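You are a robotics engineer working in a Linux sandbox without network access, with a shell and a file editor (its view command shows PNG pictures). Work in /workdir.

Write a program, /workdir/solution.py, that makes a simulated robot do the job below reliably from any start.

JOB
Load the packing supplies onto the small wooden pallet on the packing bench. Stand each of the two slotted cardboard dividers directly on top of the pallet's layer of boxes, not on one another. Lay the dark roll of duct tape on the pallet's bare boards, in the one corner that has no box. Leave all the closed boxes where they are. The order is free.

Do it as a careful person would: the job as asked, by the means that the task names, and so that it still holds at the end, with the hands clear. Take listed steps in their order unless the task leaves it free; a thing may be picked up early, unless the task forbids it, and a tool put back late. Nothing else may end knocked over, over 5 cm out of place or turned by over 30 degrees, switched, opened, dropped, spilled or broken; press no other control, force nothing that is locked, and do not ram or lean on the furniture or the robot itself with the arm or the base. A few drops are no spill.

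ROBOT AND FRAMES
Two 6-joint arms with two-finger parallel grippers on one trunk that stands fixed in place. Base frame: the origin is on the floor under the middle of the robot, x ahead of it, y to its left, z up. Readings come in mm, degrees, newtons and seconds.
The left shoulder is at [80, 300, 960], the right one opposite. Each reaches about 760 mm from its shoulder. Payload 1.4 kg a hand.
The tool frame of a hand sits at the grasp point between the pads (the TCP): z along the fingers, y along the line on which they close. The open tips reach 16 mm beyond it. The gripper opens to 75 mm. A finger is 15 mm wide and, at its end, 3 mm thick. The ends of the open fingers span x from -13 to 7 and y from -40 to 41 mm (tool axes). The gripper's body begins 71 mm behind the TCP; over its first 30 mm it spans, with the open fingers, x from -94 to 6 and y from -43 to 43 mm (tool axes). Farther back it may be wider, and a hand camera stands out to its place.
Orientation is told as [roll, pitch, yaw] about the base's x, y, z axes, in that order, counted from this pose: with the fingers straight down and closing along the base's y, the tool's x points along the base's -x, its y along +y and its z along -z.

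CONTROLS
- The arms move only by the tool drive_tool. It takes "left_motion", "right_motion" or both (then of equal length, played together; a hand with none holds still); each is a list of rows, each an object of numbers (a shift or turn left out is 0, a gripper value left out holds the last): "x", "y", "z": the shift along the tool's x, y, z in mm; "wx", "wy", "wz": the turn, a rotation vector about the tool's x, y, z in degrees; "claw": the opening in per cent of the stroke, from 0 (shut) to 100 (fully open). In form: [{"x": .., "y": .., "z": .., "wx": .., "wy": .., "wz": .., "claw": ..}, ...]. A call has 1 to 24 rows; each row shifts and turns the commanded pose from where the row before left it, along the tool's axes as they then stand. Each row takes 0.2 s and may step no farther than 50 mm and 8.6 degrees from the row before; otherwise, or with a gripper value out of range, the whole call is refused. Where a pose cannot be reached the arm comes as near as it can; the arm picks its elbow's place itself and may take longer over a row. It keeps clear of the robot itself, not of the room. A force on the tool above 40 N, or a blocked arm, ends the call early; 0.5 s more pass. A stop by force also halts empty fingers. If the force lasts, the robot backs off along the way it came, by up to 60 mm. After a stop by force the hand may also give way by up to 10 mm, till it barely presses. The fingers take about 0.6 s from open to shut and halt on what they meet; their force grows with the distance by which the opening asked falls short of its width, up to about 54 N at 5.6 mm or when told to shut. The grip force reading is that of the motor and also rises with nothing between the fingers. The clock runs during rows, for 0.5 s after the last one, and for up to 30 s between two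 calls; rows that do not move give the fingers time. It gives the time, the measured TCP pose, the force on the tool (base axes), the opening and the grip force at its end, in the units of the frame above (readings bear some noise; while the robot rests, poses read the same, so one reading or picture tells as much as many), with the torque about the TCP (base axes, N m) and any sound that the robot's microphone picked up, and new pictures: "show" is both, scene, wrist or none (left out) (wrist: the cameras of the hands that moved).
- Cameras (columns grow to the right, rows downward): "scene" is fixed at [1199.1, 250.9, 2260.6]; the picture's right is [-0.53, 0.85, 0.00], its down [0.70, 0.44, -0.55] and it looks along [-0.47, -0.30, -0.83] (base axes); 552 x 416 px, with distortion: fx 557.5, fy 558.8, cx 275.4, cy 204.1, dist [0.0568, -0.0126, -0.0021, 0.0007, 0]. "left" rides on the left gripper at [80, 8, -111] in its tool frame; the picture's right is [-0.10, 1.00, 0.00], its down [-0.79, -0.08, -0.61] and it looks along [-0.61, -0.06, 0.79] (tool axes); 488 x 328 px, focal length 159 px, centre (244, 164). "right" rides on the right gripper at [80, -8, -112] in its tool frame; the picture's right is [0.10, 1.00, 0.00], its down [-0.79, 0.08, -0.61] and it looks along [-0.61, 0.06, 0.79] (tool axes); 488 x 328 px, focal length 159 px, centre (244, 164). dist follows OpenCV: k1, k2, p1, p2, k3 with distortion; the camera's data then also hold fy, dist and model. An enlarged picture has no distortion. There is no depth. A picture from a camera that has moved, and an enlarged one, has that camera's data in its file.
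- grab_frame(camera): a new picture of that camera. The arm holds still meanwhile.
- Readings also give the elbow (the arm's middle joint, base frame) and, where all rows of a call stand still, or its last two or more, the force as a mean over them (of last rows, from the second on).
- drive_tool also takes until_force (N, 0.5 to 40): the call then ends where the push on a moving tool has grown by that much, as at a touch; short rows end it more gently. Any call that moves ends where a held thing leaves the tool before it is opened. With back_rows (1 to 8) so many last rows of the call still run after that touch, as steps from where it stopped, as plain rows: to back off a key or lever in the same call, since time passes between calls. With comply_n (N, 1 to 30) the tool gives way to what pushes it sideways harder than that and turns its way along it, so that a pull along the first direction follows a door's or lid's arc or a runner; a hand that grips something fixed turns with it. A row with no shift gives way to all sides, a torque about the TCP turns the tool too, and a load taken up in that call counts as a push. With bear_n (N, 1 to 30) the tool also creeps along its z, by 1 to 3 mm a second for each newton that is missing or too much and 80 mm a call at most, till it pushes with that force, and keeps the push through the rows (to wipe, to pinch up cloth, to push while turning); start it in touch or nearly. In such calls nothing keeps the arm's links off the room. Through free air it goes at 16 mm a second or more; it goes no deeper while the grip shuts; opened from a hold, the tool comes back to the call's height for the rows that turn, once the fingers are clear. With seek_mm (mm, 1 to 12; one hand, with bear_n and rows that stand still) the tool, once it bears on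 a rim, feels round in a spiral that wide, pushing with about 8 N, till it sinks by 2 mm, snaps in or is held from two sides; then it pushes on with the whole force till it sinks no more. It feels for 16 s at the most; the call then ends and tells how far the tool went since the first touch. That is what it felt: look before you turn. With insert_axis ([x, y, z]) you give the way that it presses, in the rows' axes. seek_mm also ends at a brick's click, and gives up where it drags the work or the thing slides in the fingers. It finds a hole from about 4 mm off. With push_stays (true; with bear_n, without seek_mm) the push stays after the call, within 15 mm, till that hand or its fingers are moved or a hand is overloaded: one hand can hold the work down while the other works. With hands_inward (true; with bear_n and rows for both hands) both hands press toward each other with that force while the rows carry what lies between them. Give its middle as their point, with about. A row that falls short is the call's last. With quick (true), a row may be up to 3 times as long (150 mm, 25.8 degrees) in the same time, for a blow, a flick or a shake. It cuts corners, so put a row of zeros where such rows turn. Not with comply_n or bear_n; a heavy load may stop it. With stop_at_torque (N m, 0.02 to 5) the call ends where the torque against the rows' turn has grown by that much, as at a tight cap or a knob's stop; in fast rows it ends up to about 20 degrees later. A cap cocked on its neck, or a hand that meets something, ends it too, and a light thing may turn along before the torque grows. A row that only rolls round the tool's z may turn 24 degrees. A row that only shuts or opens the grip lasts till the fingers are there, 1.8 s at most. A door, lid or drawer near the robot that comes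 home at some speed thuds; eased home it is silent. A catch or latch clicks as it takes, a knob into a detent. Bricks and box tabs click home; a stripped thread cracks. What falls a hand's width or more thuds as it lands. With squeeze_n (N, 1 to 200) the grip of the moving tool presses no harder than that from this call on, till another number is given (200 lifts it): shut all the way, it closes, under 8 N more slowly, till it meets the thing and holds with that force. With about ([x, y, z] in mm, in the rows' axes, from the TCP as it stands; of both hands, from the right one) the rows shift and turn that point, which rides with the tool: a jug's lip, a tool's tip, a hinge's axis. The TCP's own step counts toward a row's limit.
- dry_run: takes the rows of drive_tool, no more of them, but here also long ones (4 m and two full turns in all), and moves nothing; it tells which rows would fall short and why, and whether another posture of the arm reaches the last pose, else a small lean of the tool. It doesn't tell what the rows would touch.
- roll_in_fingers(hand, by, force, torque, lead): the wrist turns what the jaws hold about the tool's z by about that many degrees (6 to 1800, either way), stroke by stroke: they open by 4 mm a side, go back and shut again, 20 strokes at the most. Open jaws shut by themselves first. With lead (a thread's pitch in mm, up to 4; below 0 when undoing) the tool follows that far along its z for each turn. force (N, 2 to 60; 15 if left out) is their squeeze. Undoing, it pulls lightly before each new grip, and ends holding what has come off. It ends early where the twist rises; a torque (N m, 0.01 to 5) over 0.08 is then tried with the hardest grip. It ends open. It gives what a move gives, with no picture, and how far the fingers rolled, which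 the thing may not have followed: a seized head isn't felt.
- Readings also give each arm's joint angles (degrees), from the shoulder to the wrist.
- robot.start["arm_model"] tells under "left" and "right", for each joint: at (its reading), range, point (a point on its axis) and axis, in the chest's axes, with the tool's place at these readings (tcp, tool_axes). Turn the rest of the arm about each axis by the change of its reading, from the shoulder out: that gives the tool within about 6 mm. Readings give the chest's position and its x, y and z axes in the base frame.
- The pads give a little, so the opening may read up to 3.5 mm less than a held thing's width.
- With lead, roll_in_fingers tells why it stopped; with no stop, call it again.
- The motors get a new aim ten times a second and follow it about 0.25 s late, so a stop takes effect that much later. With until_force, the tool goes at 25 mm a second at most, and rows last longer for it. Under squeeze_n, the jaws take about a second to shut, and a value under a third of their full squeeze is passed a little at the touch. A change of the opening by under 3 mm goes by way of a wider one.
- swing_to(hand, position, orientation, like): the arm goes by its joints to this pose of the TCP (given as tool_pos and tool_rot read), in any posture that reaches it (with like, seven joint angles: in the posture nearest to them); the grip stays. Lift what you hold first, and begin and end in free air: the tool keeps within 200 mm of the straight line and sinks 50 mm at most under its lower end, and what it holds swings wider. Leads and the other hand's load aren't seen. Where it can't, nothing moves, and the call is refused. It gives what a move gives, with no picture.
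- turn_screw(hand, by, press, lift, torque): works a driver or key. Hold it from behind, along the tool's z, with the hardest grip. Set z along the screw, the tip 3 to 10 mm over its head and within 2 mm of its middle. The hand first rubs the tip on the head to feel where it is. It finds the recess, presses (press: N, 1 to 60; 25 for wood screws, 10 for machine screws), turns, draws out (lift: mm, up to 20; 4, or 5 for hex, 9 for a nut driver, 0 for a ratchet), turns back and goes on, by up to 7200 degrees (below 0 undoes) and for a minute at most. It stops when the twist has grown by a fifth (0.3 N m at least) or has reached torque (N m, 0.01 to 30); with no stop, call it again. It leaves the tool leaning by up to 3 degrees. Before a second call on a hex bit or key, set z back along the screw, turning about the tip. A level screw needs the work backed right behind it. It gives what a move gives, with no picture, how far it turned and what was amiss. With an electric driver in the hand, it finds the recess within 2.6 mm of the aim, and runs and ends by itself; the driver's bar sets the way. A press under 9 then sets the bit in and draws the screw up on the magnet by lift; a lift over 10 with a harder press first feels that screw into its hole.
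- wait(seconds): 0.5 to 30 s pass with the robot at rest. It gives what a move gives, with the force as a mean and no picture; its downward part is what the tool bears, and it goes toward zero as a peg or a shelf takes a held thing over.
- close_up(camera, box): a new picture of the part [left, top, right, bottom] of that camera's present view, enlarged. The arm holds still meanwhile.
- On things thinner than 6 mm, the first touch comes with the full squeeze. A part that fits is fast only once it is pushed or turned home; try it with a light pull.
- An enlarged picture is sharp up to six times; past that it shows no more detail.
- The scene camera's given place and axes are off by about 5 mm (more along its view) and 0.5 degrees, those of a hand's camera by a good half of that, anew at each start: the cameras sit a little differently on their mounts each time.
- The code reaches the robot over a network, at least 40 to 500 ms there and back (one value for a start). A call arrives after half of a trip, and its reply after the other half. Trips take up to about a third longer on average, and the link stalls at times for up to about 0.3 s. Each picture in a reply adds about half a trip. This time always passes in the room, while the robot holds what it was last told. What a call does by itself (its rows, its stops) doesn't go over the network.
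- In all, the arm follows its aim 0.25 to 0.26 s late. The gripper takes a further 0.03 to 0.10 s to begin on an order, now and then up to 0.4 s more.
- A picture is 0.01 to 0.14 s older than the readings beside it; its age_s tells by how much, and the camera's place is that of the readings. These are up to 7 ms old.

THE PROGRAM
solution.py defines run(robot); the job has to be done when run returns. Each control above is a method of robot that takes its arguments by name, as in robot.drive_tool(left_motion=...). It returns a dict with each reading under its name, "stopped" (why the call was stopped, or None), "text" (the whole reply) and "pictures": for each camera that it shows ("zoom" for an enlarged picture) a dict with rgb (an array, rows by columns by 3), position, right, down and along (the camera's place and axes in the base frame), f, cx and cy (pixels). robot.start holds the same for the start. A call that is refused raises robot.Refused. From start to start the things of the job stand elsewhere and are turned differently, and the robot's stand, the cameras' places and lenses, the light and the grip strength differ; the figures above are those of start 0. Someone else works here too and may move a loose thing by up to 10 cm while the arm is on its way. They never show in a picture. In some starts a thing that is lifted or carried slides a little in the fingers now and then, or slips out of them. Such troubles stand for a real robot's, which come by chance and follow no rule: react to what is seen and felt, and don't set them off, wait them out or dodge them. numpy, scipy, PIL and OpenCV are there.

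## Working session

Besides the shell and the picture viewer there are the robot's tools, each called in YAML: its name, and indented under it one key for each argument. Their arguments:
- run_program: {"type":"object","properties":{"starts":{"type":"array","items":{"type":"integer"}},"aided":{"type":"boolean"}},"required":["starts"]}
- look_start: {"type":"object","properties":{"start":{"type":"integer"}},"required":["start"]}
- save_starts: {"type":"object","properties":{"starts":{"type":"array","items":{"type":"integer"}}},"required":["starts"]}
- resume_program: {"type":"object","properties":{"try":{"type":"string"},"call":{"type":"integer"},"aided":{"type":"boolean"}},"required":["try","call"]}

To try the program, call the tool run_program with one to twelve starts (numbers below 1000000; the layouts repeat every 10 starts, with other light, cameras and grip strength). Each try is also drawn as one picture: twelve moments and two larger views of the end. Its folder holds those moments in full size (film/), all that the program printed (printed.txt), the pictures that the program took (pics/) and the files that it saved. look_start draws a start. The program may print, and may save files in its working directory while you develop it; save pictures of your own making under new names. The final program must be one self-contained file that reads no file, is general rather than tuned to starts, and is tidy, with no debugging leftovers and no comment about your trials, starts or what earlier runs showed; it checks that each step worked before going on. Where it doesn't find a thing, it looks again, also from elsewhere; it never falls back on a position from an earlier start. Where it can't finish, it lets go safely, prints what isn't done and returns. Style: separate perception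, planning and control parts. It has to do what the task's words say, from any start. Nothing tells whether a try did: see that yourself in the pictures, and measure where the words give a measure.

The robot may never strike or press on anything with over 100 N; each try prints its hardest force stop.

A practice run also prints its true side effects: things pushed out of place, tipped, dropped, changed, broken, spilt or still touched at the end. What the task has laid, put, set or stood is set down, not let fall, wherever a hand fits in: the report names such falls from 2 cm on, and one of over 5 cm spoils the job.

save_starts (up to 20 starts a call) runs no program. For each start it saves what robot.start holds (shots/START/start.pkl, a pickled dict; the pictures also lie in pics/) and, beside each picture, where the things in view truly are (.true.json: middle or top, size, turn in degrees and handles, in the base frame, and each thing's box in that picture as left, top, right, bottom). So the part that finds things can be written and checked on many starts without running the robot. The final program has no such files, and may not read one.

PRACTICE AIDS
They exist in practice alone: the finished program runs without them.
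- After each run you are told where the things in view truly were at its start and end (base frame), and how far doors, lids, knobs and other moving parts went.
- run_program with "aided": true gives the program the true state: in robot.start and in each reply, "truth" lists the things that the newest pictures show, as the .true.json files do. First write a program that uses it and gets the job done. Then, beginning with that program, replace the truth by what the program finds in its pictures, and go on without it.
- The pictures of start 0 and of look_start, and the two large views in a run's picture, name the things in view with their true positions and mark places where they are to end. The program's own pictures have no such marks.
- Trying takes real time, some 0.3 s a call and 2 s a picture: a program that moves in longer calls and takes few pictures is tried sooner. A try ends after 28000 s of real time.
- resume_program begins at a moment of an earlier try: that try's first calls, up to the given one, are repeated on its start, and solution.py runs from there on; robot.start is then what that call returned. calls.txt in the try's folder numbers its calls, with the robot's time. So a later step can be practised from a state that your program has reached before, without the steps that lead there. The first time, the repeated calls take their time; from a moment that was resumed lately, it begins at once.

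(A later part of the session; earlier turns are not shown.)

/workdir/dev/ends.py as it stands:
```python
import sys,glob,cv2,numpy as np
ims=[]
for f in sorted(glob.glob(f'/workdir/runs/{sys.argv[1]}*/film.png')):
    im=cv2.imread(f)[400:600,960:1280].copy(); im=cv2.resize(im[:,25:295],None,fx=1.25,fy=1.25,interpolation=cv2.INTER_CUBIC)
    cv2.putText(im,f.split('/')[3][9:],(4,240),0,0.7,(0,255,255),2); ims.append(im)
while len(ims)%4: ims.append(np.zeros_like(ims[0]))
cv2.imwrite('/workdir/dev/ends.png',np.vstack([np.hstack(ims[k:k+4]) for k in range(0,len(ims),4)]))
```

```bash
cd /workdir && sed -n 1290,1734p solution.py
```

```text
# ======================================================================================
# Control
# ======================================================================================

STROKE = 75.0
JOINT_DOUBT = np.array([1.2, 1.0, 1.2, 3.0, 2.2, 2.5])  # how far the joints may truly be from their readings
FRICTION = np.array([0.2, 0.7, 0.4, 0.45, 0.2, 0.25])   # how far a joint trails its command while it moves
MOST_SAG = np.array([1.5, 3.0, 2.5, 5.5, 3.0, 3.0])     # how far weight may hold a joint off its command
FINE_JOINTS = [0, 3, 4, 5]                              # shoulder and elbow stick and jump; these don't


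def miss(tool, aim):
    """How far a tool is off its aim. Along and between the fingers it counts half, and a few degrees don't."""
    return np.linalg.norm(aim.local(tool.p) * [1, 0.5, 0.5]) + 2 * max(tool.angle_to(aim) - 3, 0)


class Setback(Exception):
    """A step didn't work as meant; the job looks again and goes on from what it sees."""


@contextmanager
def noting_setbacks():
    try:
        yield
    except Setback as setback:
        print(f"Setback: {setback}.")


class Link:
    """Calls the robot's controls and keeps the newest readings."""

    def __init__(self, robot):
        self.robot, self.readings = robot, dict(robot.start)

    def call(self, control, **arguments):
        try:
            reply = getattr(self.robot, control)(**arguments)
        except self.robot.Refused as refusal:
            raise Setback(f"{control} was refused: {refusal}") from None
        self.readings.update(reply)
        return reply


class Hand:
    """One arm with its gripper. Poses given to it and told by it are true ones, as far as the cameras have shown."""

    def __init__(self, link, side):
        self.link, self.side = link, side
        self.nominal = Arm(link.robot.start, side)  # the arm as the readings tell it
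        self.arm = Arm(link.robot.start, side)      # the arm with its joints' offsets
        self.kept = self.arm.zero                   # offsets to fall back on
        self.command = self.joints                  # the soft joints trail this
        self.sag = np.zeros(6)                      # by this much apart from friction

    def _reading(self, name):
        return self.link.readings[f"{self.side}_{name}"]

    @property
    def read(self):
        spin = Rotation.from_euler("xyz", self._reading("tool_rot"), degrees=True).as_matrix()
        return Pose(np.array(self._reading("tool_pos"), float), spin @ FINGERS_DOWN)

    @property
    def joints(self):
        return self.nominal.joints(self.read)

    @property
    def pose(self):
        return self.arm.pose(self.joints)

    @property
    def opening(self):
        return self._reading("opening")

    def holds(self, widths):
        """Whether the fingers squeeze something this wide; if they have gone slack, they are shut again first."""
        for _ in range(3):
            if self._reading("finger_force") > 25:
                break
            self.set_opening(0)
        return widths[0] < self.opening < widths[1]

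    def body(self):
        return self.arm.body(self.joints, self.opening)

    def fingers(self):
        """The parts of the hand that its own camera has in view."""
        balls = self.arm.hand_balls(self.opening)[:-2]
        return Balls(self.pose(balls[:, :3]), balls[:, 3])

    def doubt(self):
        """Twists about the tool's place that the joints' doubt amounts to."""
        return self.arm.twists(self.joints) * JOINT_DOUBT[:, None]

    def learn(self, twist, other_doubt, plainly_seen):
        """Takes the joints' share of a seen error into their offsets. False if it is too large to be believed."""
        shares = np.linalg.lstsq(np.vstack([self.doubt(), other_doubt]).T, twist, rcond=None)[0]
        if np.linalg.norm(shares) > (9.0 if plainly_seen else 4.5):
            return False
        self.arm.zero = self.arm.zero - JOINT_DOUBT * shares[:6]
        return True

    def keep_offsets(self):
        self.kept = self.arm.zero

    def forget(self):
        """Drops what the cameras have taught since the offsets were kept."""
        self.arm.zero = self.kept

    def _drive(self, rows):
        stopped = self.link.call("drive_tool", **{f"{self.side}_motion": rows})["stopped"]
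        if stopped:
            self.command = self.joints
            raise Setback(f"the {self.side} hand was stopped: {stopped}")

    def _steer(self, command, step):
        """Takes the command evenly to these joint angles, by rows of up to `step` mm."""
        postures = self.nominal.sweep(self.command, command, step, 1.5 + step / 5)
        poses = [self.nominal.pose(joints) for joints in postures]
        rows = [dict(zip(("x", "y", "z", "wx", "wy", "wz"), map(float, (*a.local(b.p), *turn_vector(a.R.T @ b.R)))))
                for a, b in zip(poses, poses[1:])]
        self.command = command
        for first in range(0, len(rows), 24):
            self._drive(rows[first:first + 24])

    def anchor(self, sag):
        """Commands the arm to stay where it is, since the robot may have given up a command it couldn't follow."""
        self.command, self.sag = self.joints + sag, sag
        pose = self.nominal.pose(self.command)
        angles = Rotation.from_matrix(pose.R @ FINGERS_DOWN).as_euler("xyz", degrees=True)
        self.link.call("swing_to", hand=self.side, position=pose.p.tolist(), orientation=angles.tolist(),
                       like=list(self._reading("joint angles")))

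    def _move_joints(self, wanted, step):
        """One move toward joint angles, with the command as far beyond them as the joints will trail."""
        before = self.joints
        self.sag = np.clip(self.sag, self.command - before - FRICTION, self.command - before + FRICTION)
        self.sag = np.clip(self.sag, -MOST_SAG, MOST_SAG)
        lead = self.sag + np.clip(2 * (wanted - before), -FRICTION, FRICTION)
        self._steer(np.clip(wanted + lead, self.arm.low + 1, self.arm.high - 1), step)
        if (np.abs(self.command - self.joints) > MOST_SAG + 3).any():
            self.anchor(self.sag)
            raise Setback(f"the {self.side} hand fell short of its way")
        moved = self.joints - before
        felt = self.command - self.joints - FRICTION * np.sign(moved)
        self.sag = np.where(np.abs(moved) > 1.0, (self.sag + felt) / 2, self.sag)

    def _nudge(self, pose, step, within):
        """One move toward a pose; the fine joints alone make it if they can come near enough."""
        trimmed, weight = self.joints, np.array([0.7, 0.7, 0.7, 1, 1, 1])
        error = self.pose.twist_to(pose, self.pose.p) * weight
        effects = self.arm.twists(trimmed)[FINE_JOINTS] * weight
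        trimmed[FINE_JOINTS] += np.linalg.lstsq(effects.T, error, rcond=None)[0]
        self._move_joints(trimmed if miss(self.arm.pose(trimmed), pose) < within else self.arm.joints(pose), step)

    def travel(self, way):
        """Passes through postures without fine correction."""
        for joints in way[1:]:
            self._move_joints(joints, 27.0)

    def reach(self, pose, within, stride=25.0):
        """Goes straight to a pose in strides, correcting after each, and as near as it can."""
        start = self.pose
        twist = start.twist_to(pose, start.p)
        count = int(max(np.linalg.norm(twist[3:]), 3 * np.linalg.norm(twist[:3])) / stride) + 1
        for share in np.arange(1, count) / count:
            self._nudge(start.turned(share * twist[:3], start.p).shifted(share * twist[3:]), stride / 2.5, 2.0)
        for _ in range(6):
            if miss(self.pose, pose) < within:
                return
            self._nudge(pose, stride / 2.5, min(0.8 * within, 3.0))

    def press_down(self, depth, step=3.0):
        """Lowers the tool by up to `depth`, till it no longer follows the command."""
        start, lead, heights = self.pose, self.command - self.joints, [self.pose.p[2]]
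        for drop in np.arange(step, depth + step, step):
            self._steer(self.arm.joints(start.shifted(-drop * Z)) + lead, step)
            heights.append(self.pose.p[2])
            if len(heights) > 4 and heights[-5] - heights[-1] < step:
                break

    def rake(self, pose, lean=4.0):
        """Goes to a pose nearby with the fingers bearing down lightly: the soft wrist is commanded `lean` too low."""
        lead, down = self.command - self.joints, lean * self.arm.sign * np.eye(6)[3]
        for command in (self.command + down, self.arm.joints(pose) + lead + down, self.arm.joints(pose) + lead):
            self._steer(command, 5.0)

    def set_opening(self, opening):
        self._drive([{"claw": float(np.clip(100 * opening / STROKE, 0, 100))}])


# ======================================================================================
# The job
# ======================================================================================

UNKNOWN_BENCH = block(ORIGIN, [340, -1500, 0], [1500, 1500, 1190])  # kept clear of until the pallet is found
MOST_TRIES = 8


class Job:
    def __init__(self, robot):
        link = Link(robot)
        self.hands = [Hand(link, side) for side in ("right", "left")]
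        self.eyes = Eyes(link, self.hands)
        self.things = [Thing(DIVIDER_SHAPE), Thing(DIVIDER_SHAPE), Thing(TAPE_SHAPE)]
        self.pallet = self.planner = None

    def space(self, hand, hold=None):
        solids = self.planner.solids(hand, hold and hold.thing) if self.planner else [UNKNOWN_BENCH]
        load = (hold.envelope(), self.planner.hazard) if hold else ()
        return Space(hand.arm, solids, hand.opening, *load)

    def go(self, hand, goal, hold=None, planned=None):
        """Takes a hand, perhaps with a thing in it, to a pose: by the stops of a planned way if that is still clear."""
        space, start, end = self.space(hand, hold), hand.joints, hand.arm.joints(goal)
        way = planned and [start, *planned[1:-1], end]
        if not (way and space.passable(way)):
            way = space.route(start, end)
        if way is None:
            raise Setback(f"no clear way for the {hand.side} hand")
        hand.travel(way)

    def park(self, hand, swing=50.0):
        """Takes an empty hand up and aside, out of the scene camera's way."""
        heading = swing * np.sign(hand.arm.base[1])
        goal = Pose(hand.arm.base + turn(heading * Z) @ [310, 0, 280], tool_axes(heading, 72))
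        if miss(hand.pose, goal) > 30:
            self.go(hand, goal)
            hand.anchor(np.zeros(6))

    def look_from(self, hand, target, reach=290, pitch=60):
        heading = bearing(target - hand.arm.base)
        self.go(hand, Pose(hand.arm.base + turn(heading * Z) @ [reach, 0, 320], tool_axes(heading, pitch)))

    def pallet_searches(self):
        """What each search for the pallet finds: with the arms parked in several ways, then from each hand."""
        for swing in (50.0, 75.0, 25.0):
            for hand in self.hands:
                self.park(hand, swing)
            yield self.eyes.find_pallet()
        for hand in self.hands:
            self.look_from(hand, hand.arm.base + X, 260)
            yield self.eyes.find_pallet(hand)
            self.park(hand)

    def find_pallet(self):
        """Finds the pallet, and has both hands look at it to learn where they are."""
        self.pallet = next(filter(None, self.pallet_searches()), None)
        if self.pallet is None:
            raise Setback("the pallet is not to be seen")
        self.planner = Planner(self.hands, self.pallet, self.things)
        for hand, doubt in zip(self.hands, (10.0, 4.0)):
            for reach in (290, 260):
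                self.look_from(hand, self.pallet.pose.p, reach)
                if self.eyes.tie(hand, self.pallet, doubt):
                    break
            hand.keep_offsets()
            self.park(hand)

    def survey(self):
        """Finds all things anew; for one that doesn't show, it moves the arms and then looks from the hands."""
        for thing in self.things:
            thing.seen = False
        for swing in (50.0, 75.0):
            for hand in self.hands:
                self.park(hand, swing)
            self.eyes.survey(self.pallet, self.things)
            if all(thing.seen for thing in self.things):
                break
        for hand in self.hands:
            for missing in (thing for thing in self.things if not thing.seen):
                self.look_from(hand, missing.pose.p if missing.pose else hand.arm.base + X)
                self.eyes.survey(self.pallet, self.things, hand)
            self.park(hand)
        for thing in self.things:
            thing.pose = thing.pose if thing.seen else None
        self.planner.note_supplies()

    def give_up(self, hand, why):
        self.planner.in_vain.append(hand.pose)
        raise Setback(why)

    def close_in(self, thing, hand, stage):
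        """Brings a hand to a stage of a grip, and has its camera confirm that it is there."""
        for _ in range(3):
            hand.reach(thing.pose @ stage.pose, stage.within, stage.stride)
            if not self.eyes.follow(hand, thing, self.pallet.boxes(), self.cover(thing)):
                self.give_up(hand, f"the {thing.name} doesn't show where it was")
            if miss(hand.pose, thing.pose @ stage.pose) < 1.3 * stage.within:
                return
        if miss(hand.pose, thing.pose @ stage.pose) > 2.5 * stage.within:
            self.give_up(hand, f"the {hand.side} hand doesn't get to the {thing.name}")

    def approach(self, thing):
        """Plans a move and looks at the thing from the hand that is to make it; then plans by that nearer view."""
        hands = self.hands
        for _ in range(2):
            move = self.planner.plan(thing, hands)
            if move is None:
                raise Setback(f"no hand can take the {thing.name} to its place")
            hands = [move.hand]
            move.hand.set_opening(move.grip.opening)
            self.go(move.hand, thing.pose @ move.grip.stages[0].pose)
            self.close_in(thing, move.hand, move.grip.stages[0])
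        return move

    def pick(self, thing, hand, grip):
        """Closes in on a thing stage by stage and grips it; backs out again if that fails."""
        passed = [hand.pose]
        try:
            for stage in grip.stages[1:]:
                self.close_in(thing, hand, stage)
                passed.append(hand.pose)
            hold = Hold(hand, thing, grip, hand.pose.inverse() @ thing.pose)
            hand.set_opening(0)
            if not hand.holds(grip.widths):
                self.give_up(hand, f"the fingers missed the {thing.name}")
            return hold
        except Setback:
            hand.set_opening(grip.opening)
            for pose in reversed(passed):
                hand.reach(pose, 10.0)
            raise

    def cover(self, thing):
        return self.pallet.cover(self.things, thing)

    def check(self, hold):
        """Makes sure that a thing is still held, and notes how it lies in the fingers now."""
        hand, thing = hold.hand, hold.thing
        held = hand.holds(hold.grip.widths) and self.eyes.in_fingers(hand, thing.shape, hold.held, self.cover(thing))
        if not hand.holds(hold.grip.widths):
            raise Setback(f"the {thing.name} slipped out")
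        if not held:
            raise Setback(f"the {thing.name} doesn't show in the fingers")
        hold.held = held

    def set_down(self, hold, place, planned):
        """Carries a held thing over its place and lowers it under the cameras' eyes."""
        hand, thing, swing, sightings = hold.hand, hold.thing, hold.swing, 0
        self.go(hand, hold.arrival(place), hold, planned)
        for height in (HOVER - 10, HOVER / 2, 8.0):
            self.check(hold)
            if hold.swing > swing + 10:
                raise Setback(f"the {thing.name} has swung down in the fingers")
            sightings += self.eyes.locate_load(hand, thing.shape, hold.held, self.cover(thing), 1 / (sightings + 1))
            hand.reach(hold.over(place, height), 2.5, 15.0)
        self.land(hold, place)

    def land(self, hold, place):
        """Lowers a thing that hangs just over a place till it rests there."""
        hold.hand.press_down(hold.hand.pose.p[2] - hold.over(place).p[2] + 16)

    def let_go(self, hold):
        """Opens the fingers and draws them out the way that they came in; farther from a thing that leans on them.

        The hand rises a little first, since its camera hangs just over the boxes.
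        """
        hand, grip, start = hold.hand, hold.grip, hold.hand.pose
        rest = start @ hold.over(ORIGIN).inverse()
        hold.thing.pose = Pose.upright(rest.p, rest.yaw)
        hand.set_opening(min(grip.opening, 50.0))
        for stage in grip.stages[:0:-1]:
            back = hold.thing.pose.R @ (stage.pose.p - grip.pose.p)
            with noting_setbacks():
                hand.reach(start.shifted(back + unit(back) * hold.swing + max(12 - back[2], 0) * Z), 7.0, 30.0)

    def deliver(self, hold, place):
        """Lifts a gripped thing and sets it down: at its place, else at another, else straight below the hand."""
        hand, thing = hold.hand, hold.thing
        lifted = thing.pose @ hold.grip.then
        planned = self.space(hand, hold).route(hand.arm.joints(lifted), hand.arm.joints(hold.arrival(place)))
        for attempt, places in enumerate(self.planner.choices(hold, place)):
            with noting_setbacks():
                if attempt == 0:
                    hand.reach(lifted, 8.0, 15.0)
                self.check(hold)
                if attempt == 0 and hold.loose and thing.tries <= MOST_TRIES // 2:
                    print(f"The {thing.name} sits loosely in the fingers and is put back for a new grip.")
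                    hand.reach(hold.over(thing.pose, 8.0), 2.5, 15.0)
                    self.land(hold, thing.pose)
                    return
                place = self.planner.place_for(hold, places)
                if place:
                    self.set_down(hold, place, planned if attempt == 0 else None)
                    return
            if not hand.holds(hold.grip.widths):
                return
        hand.press_down(350.0, 8.0)

    def bring(self, thing):
        thing.tries += 1
        try:
            move = self.approach(thing)
            hold = self.pick(thing, move.hand, move.grip)
        except Setback:
            for hand in self.hands:  # a wrong sighting may have misled them
                hand.forget()
            raise
        try:
            if move.place:
                self.deliver(hold, move.place)
            else:
                move.hand.rake(thing.pose @ move.grip.then)
        finally:
            self.let_go(hold)

    def next_thing(self):
        """A thing that is still to be moved and bears no other: dividers first, unless they keep failing."""
        waiting = [thing for thing in self.things
                   if thing.seen and thing.tries < MOST_TRIES and not self.pallet.holds(thing)
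                   and not any(thing.bears(other) for other in self.things)]
        return min(waiting, key=lambda thing: (thing.tries // 3, thing.shape is TAPE_SHAPE), default=None)

    def load_pallet(self):
        """Looks, brings one thing and looks again, until a look shows nothing more to do."""
        for _ in range(len(self.things) * MOST_TRIES + 3):
            with noting_setbacks():
                self.survey()
                thing = self.next_thing()
                if thing is None:
                    return
                self.bring(thing)

    def report(self):
        undone = [thing for thing in self.things if not (self.pallet and self.pallet.holds(thing))]
        for thing in undone:
            print(f"Not done: {thing.name}", "not in its place." if thing.seen else "not seen at the last look.")
        if not undone:
            print("Done: both dividers stand on the boxes and the tape lies in the free corner.")

    def work(self):
        for _ in range(2):
            with noting_setbacks():
                self.find_pallet()
            if self.pallet:
                self.load_pallet()
                break
        self.report()


def run(robot):
    Job(robot).work()
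```

```bash
cd /workdir && cp solution.py old/final_044.py && python3 -m pyflakes solution.py 2>&1 | head; python3 -c "import solution" && echo ok
```

```text
python3.13: No module named pyflakes
ok
```

run_program:
  starts: [260,261,262,263,264,265,266,267,268,269,270,271]
  aided: false

```text
start 260: the program ran to its end; ended at 306 s after 220 calls; force stops 0; side effects: none; picture: runs/044_start260/film.png
truly, at the start (base frame, mm): small cardboard divider middle [520.0, 180.0, 1085.0], turned -90.0 degrees; pallet stack top [610.0, -300.0, 1070.0], turned -90.0 degrees; small cardboard divider middle [520.0, 179.0, 935.0], turned -90.0 degrees; duct tape middle [730.0, 151.0, 994.0], turned -3.0 degrees; free pallet corner top [475.0, -100.0, 960.0], turned -90.0 degrees; cardboard box middle [476.0, -498.0, 1015.0], turned -90.0 degrees; cardboard box middle [476.0, -300.0, 1015.0], turned -90.0 degrees; cardboard box middle [610.0, -498.0, 1015.0], turned -90.0 degrees; cardboard box middle [610.0, -300.0, 1015.0], turned -91.0 degrees; small wooden pallet middle [610.0, -300.0, 910.0], turned -90.0 degrees
truly, at the end (base frame, mm): small cardboard divider middle [617.0, -439.0, 1145.0], turned -90.0 degrees; small cardboard divider middle [672.0, -189.0, 1145.0], turned -75.0 degrees; duct tape middle [476.0, -98.0, 984.0], turned -30.0 degrees; free pallet corner top [475.0, -100.0, 960.0], turned -90.0 degrees; cardboard box middle [476.0, -498.0, 1015.0], turned -90.0 degrees; cardboard box middle [476.0, -300.0, 1015.0], turned -90.0 degrees; cardboard box middle [610.0, -498.0, 1015.0], turned -90.0 degrees
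Done: both dividers stand on the boxes and the tape lies in the free corner.

start 261: the program ran to its end; ended at 367 s after 232 calls; force stops 0; side effects: none; picture: runs/044_start261/film.png
truly, at the start (base frame, mm): small cardboard divider middle [520.0, 230.0, 1085.0], turned -90.0 degrees; pallet stack top [610.0, -250.0, 1070.0], turned -90.0 degrees; small cardboard divider middle [520.0, 229.0, 935.0], turned -90.0 degrees; duct tape middle [729.0, 265.0, 994.0], turned -75.0 degrees; free pallet corner top [475.0, -50.0, 960.0], turned -90.0 degrees; cardboard box middle [476.0, -448.0, 1015.0], turned -90.0 degrees; cardboard box middle [476.0, -250.0, 1015.0], turned -90.0 degrees; cardboard box middle [610.0, -448.0, 1015.0], turned -90.0 degrees; cardboard box middle [610.0, -250.0, 1015.0], turned -91.0 degrees; small wooden pallet middle [610.0, -250.0, 910.0], turned -90.0 degrees; cardboard box middle [730.0, 230.0, 915.0], turned -90.0 degrees
truly, at the end (base frame, mm): small cardboard divider middle [613.0, -388.0, 1145.0], turned -91.0 degrees; small cardboard divider middle [675.0, -138.0, 1145.0], turned -75.0 degrees; duct tape middle [477.0, -48.0, 984.0], turned -113.0 degrees; cardboard box middle [476.0, -448.0, 1015.0], turned -90.0 degrees; cardboard box middle [476.0, -250.0, 1015.0], turned -90.0 degrees; cardboard box middle [610.0, -448.0, 1015.0], turned -90.0 degrees
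truly, parts that move: right case flap turns from 0 (shut) to 165 (open) degrees: 125 at the start, 125 to 125 on the way, 125 at the end
Done: both dividers stand on the boxes and the tape lies in the free corner.

start 262: the program ran to its end; ended at 302 s after 226 calls; force stops 0; side effects: none; picture: runs/044_start262/film.png
truly, at the start (base frame, mm): small cardboard divider middle [520.0, 230.0, 1085.0], turned -90.0 degrees; pallet stack top [610.0, -250.0, 1070.0], turned -90.0 degrees; small cardboard divider middle [520.0, 229.0, 935.0], turned -90.0 degrees; duct tape middle [743.0, 231.0, 994.0], turned 18.0 degrees; free pallet corner top [475.0, -50.0, 960.0], turned -90.0 degrees; cardboard box middle [476.0, -448.0, 1015.0], turned -90.0 degrees; cardboard box middle [476.0, -250.0, 1015.0], turned -90.0 degrees; cardboard box middle [610.0, -448.0, 1015.0], turned -90.0 degrees; cardboard box middle [610.0, -250.0, 1015.0], turned -91.0 degrees; small wooden pallet middle [610.0, -250.0, 910.0], turned -90.0 degrees; cardboard box middle [730.0, 230.0, 915.0], turned -90.0 degrees
truly, at the end (base frame, mm): small cardboard divider middle [616.0, -389.0, 1145.0], turned -90.0 degrees; small cardboard divider middle [672.0, -139.0, 1145.0], turned -75.0 degrees; duct tape middle [477.0, -48.0, 984.0], turned -32.0 degrees; free pallet corner top [475.0, -50.0, 960.0], turned -90.0 degrees; cardboard box middle [476.0, -448.0, 1015.0], turned -90.0 degrees; cardboard box middle [476.0, -250.0, 1015.0], turned -90.0 degrees; cardboard box middle [610.0, -448.0, 1015.0], turned -90.0 degrees
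truly, parts that move: right case flap turns from 0 (shut) to 165 (open) degrees: 125 at the start, 125 to 125 on the way, 125 at the end
Done: both dividers stand on the boxes and the tape lies in the free corner.

start 263: the program ran to its end; ended at 350 s after 244 calls; force stops 0; side effects: none; picture: runs/044_start263/film.png
truly, at the start (base frame, mm): small cardboard divider middle [520.0, 230.0, 1085.0], turned -90.0 degrees; pallet stack top [610.0, -250.0, 1070.0], turned -90.0 degrees; small cardboard divider middle [520.0, 229.0, 935.0], turned -90.0 degrees; duct tape middle [732.0, 255.0, 994.0], turned -14.0 degrees; free pallet corner top [475.0, -50.0, 960.0], turned -90.0 degrees; cardboard box middle [476.0, -448.0, 1015.0], turned -90.0 degrees; cardboard box middle [476.0, -250.0, 1015.0], turned -90.0 degrees; cardboard box middle [610.0, -448.0, 1015.0], turned -90.0 degrees; cardboard box middle [610.0, -250.0, 1015.0], turned -91.0 degrees; small wooden pallet middle [610.0, -250.0, 910.0], turned -90.0 degrees; cardboard box middle [730.0, 230.0, 915.0], turned -90.0 degrees
truly, at the end (base frame, mm): small cardboard divider middle [610.0, -390.0, 1145.0], turned -90.0 degrees; small cardboard divider middle [674.0, -137.0, 1145.0], turned -76.0 degrees; duct tape middle [477.0, -48.0, 984.0], turned -58.0 degrees; free pallet corner top [475.0, -50.0, 960.0], turned -90.0 degrees; cardboard box middle [476.0, -448.0, 1015.0], turned -90.0 degrees; cardboard box middle [476.0, -250.0, 1015.0], turned -90.0 degrees; cardboard box middle [610.0, -448.0, 1015.0], turned -90.0 degrees
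truly, parts that move: right case flap turns from 0 (shut) to 165 (open) degrees: 125 at the start, 125 to 125 on the way, 125 at the end
Setback: the divider doesn't show where it was.
Done: both dividers stand on the boxes and the tape lies in the free corner.

start 264: the program ran to its end; ended at 368 s after 229 calls; force stops 0; side effects: none; picture: runs/044_start264/film.png
truly, at the start (base frame, mm): small cardboard divider middle [470.0, 180.0, 1085.0], turned -90.0 degrees; pallet stack top [560.0, -300.0, 1070.0], turned -90.0 degrees; small cardboard divider middle [470.0, 179.0, 935.0], turned -90.0 degrees; duct tape middle [684.0, 214.0, 994.0], turned 73.0 degrees; free pallet corner top [425.0, -100.0, 960.0], turned -90.0 degrees; cardboard box middle [426.0, -498.0, 1015.0], turned -90.0 degrees; cardboard box middle [426.0, -300.0, 1015.0], turned -90.0 degrees; cardboard box middle [560.0, -498.0, 1015.0], turned -90.0 degrees; cardboard box middle [560.0, -300.0, 1015.0], turned -91.0 degrees; small wooden pallet middle [560.0, -300.0, 910.0], turned -90.0 degrees; cardboard box middle [680.0, 180.0, 915.0], turned -90.0 degrees
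truly, at the end (base frame, mm): small cardboard divider middle [560.0, -437.0, 1145.0], turned -90.0 degrees; pallet stack top [560.0, -300.0, 1070.0], turned -90.0 degrees; small cardboard divider middle [618.0, -184.0, 1145.0], turned -75.0 degrees; duct tape middle [426.0, -100.0, 984.0], turned 34.0 degrees; free pallet corner top [425.0, -100.0, 960.0], turned -90.0 degrees; cardboard box middle [426.0, -498.0, 1015.0], turned -90.0 degrees; cardboard box middle [426.0, -300.0, 1015.0], turned -90.0 degrees; cardboard box middle [560.0, -498.0, 1015.0], turned -90.0 degrees
truly, parts that move: right case flap turns from 0 (shut) to 165 (open) degrees: 125 at the start, 125 to 125 on the way, 125 at the end
Done: both dividers stand on the boxes and the tape lies in the free corner.

start 265: the program ran to its end; ended at 384 s after 273 calls; force stops 0; side effects: none; picture: runs/044_start265/film.png
truly, at the start (base frame, mm): small cardboard divider middle [570.0, 180.0, 1085.0], turned -90.0 degrees; pallet stack top [660.0, -300.0, 1070.0], turned -90.0 degrees; small cardboard divider middle [570.0, 179.0, 935.0], turned -90.0 degrees; duct tape middle [776.0, 200.0, 994.0], turned -90.0 degrees; free pallet corner top [525.0, -100.0, 960.0], turned -90.0 degrees; cardboard box middle [526.0, -300.0, 1015.0], turned -90.0 degrees; cardboard box middle [526.0, -498.0, 1015.0], turned -90.0 degrees; small wooden pallet middle [660.0, -300.0, 910.0], turned -90.0 degrees; cardboard box middle [660.0, -300.0, 1015.0], turned -91.0 degrees; cardboard box middle [780.0, 180.0, 915.0], turned -90.0 degrees; cardboard box middle [660.0, -498.0, 1015.0], turned -90.0 degrees; cardboard box middle [660.0, -102.0, 1015.0], turned -90.0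 degrees
truly, at the end (base frame, mm): small cardboard divider middle [658.0, -441.0, 1145.0], turned -91.0 degrees; small cardboard divider middle [724.0, -189.0, 1145.0], turned -73.0 degrees; duct tape middle [527.0, -97.0, 984.0], turned -122.0 degrees; free pallet corner top [525.0, -100.0, 960.0], turned -90.0 degrees; cardboard box middle [526.0, -498.0, 1015.0], turned -90.0 degrees; cardboard box middle [526.0, -300.0, 1015.0], turned -90.0 degrees
truly, parts that move: right case flap turns from 0 (shut) to 165 (open) degrees: 125 at the start, 125 to 125 on the way, 125 at the end
Done: both dividers stand on the boxes and the tape lies in the free corner.

start 266: the program ran to its end; ended at 336 s after 253 calls; force stops 0; side effects: none; picture: runs/044_start266/film.png
truly, at the start (base frame, mm): small cardboard divider middle [520.0, 230.0, 1085.0], turned -90.0 degrees; pallet stack top [610.0, -250.0, 1070.0], turned -90.0 degrees; small cardboard divider middle [520.0, 229.0, 935.0], turned -90.0 degrees; duct tape middle [722.0, 276.0, 994.0], turned -94.0 degrees; free pallet corner top [475.0, -50.0, 960.0], turned -90.0 degrees; cardboard box middle [476.0, -448.0, 1015.0], turned -90.0 degrees; cardboard box middle [476.0, -250.0, 1015.0], turned -90.0 degrees; cardboard box middle [610.0, -448.0, 1015.0], turned -90.0 degrees; cardboard box middle [610.0, -250.0, 1015.0], turned -91.0 degrees; small wooden pallet middle [610.0, -250.0, 910.0], turned -90.0 degrees; cardboard box middle [730.0, 230.0, 915.0], turned -90.0 degrees
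truly, at the end (base frame, mm): small cardboard divider middle [612.0, -386.0, 1145.0], turned -91.0 degrees; pallet stack top [610.0, -250.0, 1070.0], turned -90.0 degrees; small cardboard divider middle [657.0, -62.0, 1145.0], turned -136.0 degrees; duct tape middle [481.0, -49.0, 984.0], turned -126.0 degrees; free pallet corner top [475.0, -50.0, 960.0], turned -90.0 degrees; cardboard box middle [476.0, -448.0, 1015.0], turned -90.0 degrees; cardboard box middle [476.0, -250.0, 1015.0], turned -90.0 degrees; cardboard box middle [610.0, -448.0, 1015.0], turned -90.0 degrees
truly, parts that move: right case flap turns from 0 (shut) to 165 (open) degrees: 125 at the start, 125 to 125 on the way, 125 at the end
Setback: the right hand was stopped: stopped in row 4 (right hand): the held thing left the tool; the commanded pose is now the measured one.
Setback: the divider doesn't show where it was.
Done: both dividers stand on the boxes and the tape lies in the free corner.

start 267: the program ran to its end; ended at 315 s after 230 calls; force stops 0; side effects: none; picture: runs/044_start267/film.png
truly, at the start (base frame, mm): small cardboard divider middle [520.0, 230.0, 1085.0], turned -90.0 degrees; pallet stack top [610.0, -250.0, 1070.0], turned -90.0 degrees; small cardboard divider middle [520.0, 229.0, 935.0], turned -90.0 degrees; duct tape middle [716.0, 182.0, 994.0], turned -91.0 degrees; free pallet corner top [475.0, -50.0, 960.0], turned -90.0 degrees; cardboard box middle [476.0, -448.0, 1015.0], turned -90.0 degrees; cardboard box middle [476.0, -250.0, 1015.0], turned -90.0 degrees; cardboard box middle [610.0, -448.0, 1015.0], turned -90.0 degrees; cardboard box middle [610.0, -250.0, 1015.0], turned -91.0 degrees; small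 wooden pallet middle [610.0, -250.0, 910.0], turned -90.0 degrees; cardboard box middle [730.0, 230.0, 915.0], turned -90.0 degrees
truly, at the end (base frame, mm): small cardboard divider middle [613.0, -388.0, 1145.0], turned -91.0 degrees; small cardboard divider middle [673.0, -137.0, 1145.0], turned -75.0 degrees; duct tape middle [478.0, -47.0, 984.0], turned -131.0 degrees; free pallet corner top [475.0, -50.0, 960.0], turned -90.0 degrees; cardboard box middle [476.0, -448.0, 1015.0], turned -90.0 degrees; cardboard box middle [476.0, -250.0, 1015.0], turned -90.0 degrees; cardboard box middle [610.0, -448.0, 1015.0], turned -90.0 degrees
Done: both dividers stand on the boxes and the tape lies in the free corner.

start 268: the program ran to its end; ended at 302 s after 236 calls; force stops 0; side effects: none; picture: runs/044_start268/film.png
truly, at the start (base frame, mm): small cardboard divider middle [470.0, 180.0, 1085.0], turned -90.0 degrees; pallet stack top [560.0, -300.0, 1070.0], turned -90.0 degrees; small cardboard divider middle [470.0, 179.0, 935.0], turned -90.0 degrees; duct tape middle [682.0, 201.0, 994.0], turned -6.0 degrees; free pallet corner top [425.0, -100.0, 960.0], turned -90.0 degrees; cardboard box middle [426.0, -498.0, 1015.0], turned -90.0 degrees; cardboard box middle [426.0, -300.0, 1015.0], turned -90.0 degrees; cardboard box middle [560.0, -498.0, 1015.0], turned -90.0 degrees; cardboard box middle [560.0, -300.0, 1015.0], turned -91.0 degrees; small wooden pallet middle [560.0, -300.0, 910.0], turned -90.0 degrees; cardboard box middle [680.0, 180.0, 915.0], turned -90.0 degrees
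truly, at the end (base frame, mm): small cardboard divider middle [564.0, -436.0, 1145.0], turned -90.0 degrees; small cardboard divider middle [626.0, -188.0, 1145.0], turned -75.0 degrees; duct tape middle [427.0, -99.0, 984.0], turned -52.0 degrees; cardboard box middle [426.0, -498.0, 1015.0], turned -90.0 degrees; cardboard box middle [426.0, -300.0, 1015.0], turned -90.0 degrees; cardboard box middle [560.0, -498.0, 1015.0], turned -90.0 degrees; cardboard box middle [560.0, -300.0, 1015.0], turned -91.0 degrees
truly, parts that move: right case flap turns from 0 (shut) to 165 (open) degrees: 125 at the start, 125 to 125 on the way, 125 at the end
Setback: the divider doesn't show where it was.
Done: both dividers stand on the boxes and the tape lies in the free corner.

start 269: the program ran to its end; ended at 496 s after 319 calls; force stops 0; side effects: none; picture: runs/044_start269/film.png
truly, at the start (base frame, mm): small cardboard divider middle [520.0, 230.0, 1085.0], turned -90.0 degrees; pallet stack top [610.0, -250.0, 1070.0], turned -90.0 degrees; small cardboard divider middle [520.0, 229.0, 935.0], turned -90.0 degrees; duct tape middle [727.0, 205.0, 994.0], turned 93.0 degrees; free pallet corner top [475.0, -50.0, 960.0], turned -90.0 degrees; cardboard box middle [476.0, -448.0, 1015.0], turned -90.0 degrees; cardboard box middle [476.0, -250.0, 1015.0], turned -90.0 degrees; cardboard box middle [610.0, -448.0, 1015.0], turned -90.0 degrees; cardboard box middle [610.0, -250.0, 1015.0], turned -91.0 degrees; small wooden pallet middle [610.0, -250.0, 910.0], turned -90.0 degrees; cardboard box middle [730.0, 230.0, 915.0], turned -90.0 degrees
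truly, at the end (base frame, mm): small cardboard divider middle [615.0, -387.0, 1145.0], turned -90.0 degrees; small cardboard divider middle [672.0, -140.0, 1145.0], turned -75.0 degrees; duct tape middle [474.0, -47.0, 984.0], turned 11.0 degrees; cardboard box middle [476.0, -448.0, 1015.0], turned -90.0 degrees; cardboard box middle [476.0, -250.0, 1015.0], turned -90.0 degrees; cardboard box middle [610.0, -448.0, 1015.0], turned -90.0 degrees
Setback: the left hand was stopped: stopped in row 8 (left hand): the held thing left the tool; the commanded pose is now the measured one.
Setback: the left hand was stopped: stopped in row 1 (left hand): the held thing left the tool; the commanded pose is now the measured one.
Done: both dividers stand on the boxes and the tape lies in the free corner.

start 270: the program ran to its end; ended at 312 s after 220 calls; force stops 0; side effects: none; picture: runs/044_start270/film.png
truly, at the start (base frame, mm): small cardboard divider middle [520.0, 180.0, 1085.0], turned -90.0 degrees; pallet stack top [610.0, -300.0, 1070.0], turned -90.0 degrees; small cardboard divider middle [520.0, 179.0, 935.0], turned -90.0 degrees; duct tape middle [730.0, 151.0, 994.0], turned -3.0 degrees; free pallet corner top [475.0, -100.0, 960.0], turned -90.0 degrees; cardboard box middle [476.0, -498.0, 1015.0], turned -90.0 degrees; cardboard box middle [476.0, -300.0, 1015.0], turned -90.0 degrees; cardboard box middle [610.0, -498.0, 1015.0], turned -90.0 degrees; cardboard box middle [610.0, -300.0, 1015.0], turned -91.0 degrees; small wooden pallet middle [610.0, -300.0, 910.0], turned -90.0 degrees
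truly, at the end (base frame, mm): small cardboard divider middle [615.0, -441.0, 1145.0], turned -90.0 degrees; small cardboard divider middle [670.0, -191.0, 1145.0], turned -75.0 degrees; duct tape middle [473.0, -95.0, 984.0], turned -46.0 degrees; free pallet corner top [475.0, -100.0, 960.0], turned -90.0 degrees; cardboard box middle [476.0, -498.0, 1015.0], turned -90.0 degrees; cardboard box middle [476.0, -300.0, 1015.0], turned -90.0 degrees; cardboard box middle [610.0, -498.0, 1015.0], turned -90.0 degrees
Done: both dividers stand on the boxes and the tape lies in the free corner.

start 271: the program ran to its end; ended at 288 s after 248 calls; force stops 0; side effects: none; picture: runs/044_start271/film.png
truly, at the start (base frame, mm): small cardboard divider middle [520.0, 230.0, 1085.0], turned -90.0 degrees; pallet stack top [610.0, -250.0, 1070.0], turned -90.0 degrees; small cardboard divider middle [520.0, 229.0, 935.0], turned -90.0 degrees; duct tape middle [729.0, 265.0, 994.0], turned -75.0 degrees; free pallet corner top [475.0, -50.0, 960.0], turned -90.0 degrees; cardboard box middle [476.0, -448.0, 1015.0], turned -90.0 degrees; cardboard box middle [476.0, -250.0, 1015.0], turned -90.0 degrees; cardboard box middle [610.0, -448.0, 1015.0], turned -90.0 degrees; cardboard box middle [610.0, -250.0, 1015.0], turned -91.0 degrees; small wooden pallet middle [610.0, -250.0, 910.0], turned -90.0 degrees; cardboard box middle [730.0, 230.0, 915.0], turned -90.0 degrees
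truly, at the end (base frame, mm): small cardboard divider middle [618.0, -387.0, 1145.0], turned -90.0 degrees; small cardboard divider middle [657.0, -100.0, 1145.0], turned -90.0 degrees; duct tape middle [479.0, -47.0, 984.0], turned -122.0 degrees; free pallet corner top [475.0, -50.0, 960.0], turned -90.0 degrees; cardboard box middle [476.0, -448.0, 1015.0], turned -90.0 degrees; cardboard box middle [476.0, -250.0, 1015.0], turned -90.0 degrees; cardboard box middle [610.0, -448.0, 1015.0], turned -90.0 degrees
truly, parts that move: right case flap turns from 0 (shut) to 165 (open) degrees: 125 at the start, 125 to 125 on the way, 125 at the end
Done: both dividers stand on the boxes and the tape lies in the free corner.
```

```bash
cd /workdir && python3 dev/ends.py 044 && cat runs/044_start266/printed.txt && echo ---- && cat runs/044_start269/printed.txt && ls runs/044_start266
```

```text
Setback: the right hand was stopped: stopped in row 4 (right hand): the held thing left the tool; the commanded pose is now the measured one.
Setback: the divider doesn't show where it was.
Done: both dividers stand on the boxes and the tape lies in the free corner.
----
Setback: the left hand was stopped: stopped in row 8 (left hand): the held thing left the tool; the commanded pose is now the measured one.
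Setback: the left hand was stopped: stopped in row 1 (left hand): the held thing left the tool; the commanded pose is now the measured one.
Done: both dividers stand on the boxes and the tape lies in the free corner.
calls.txt
film
film.png
pics
printed.txt
solution.py
```

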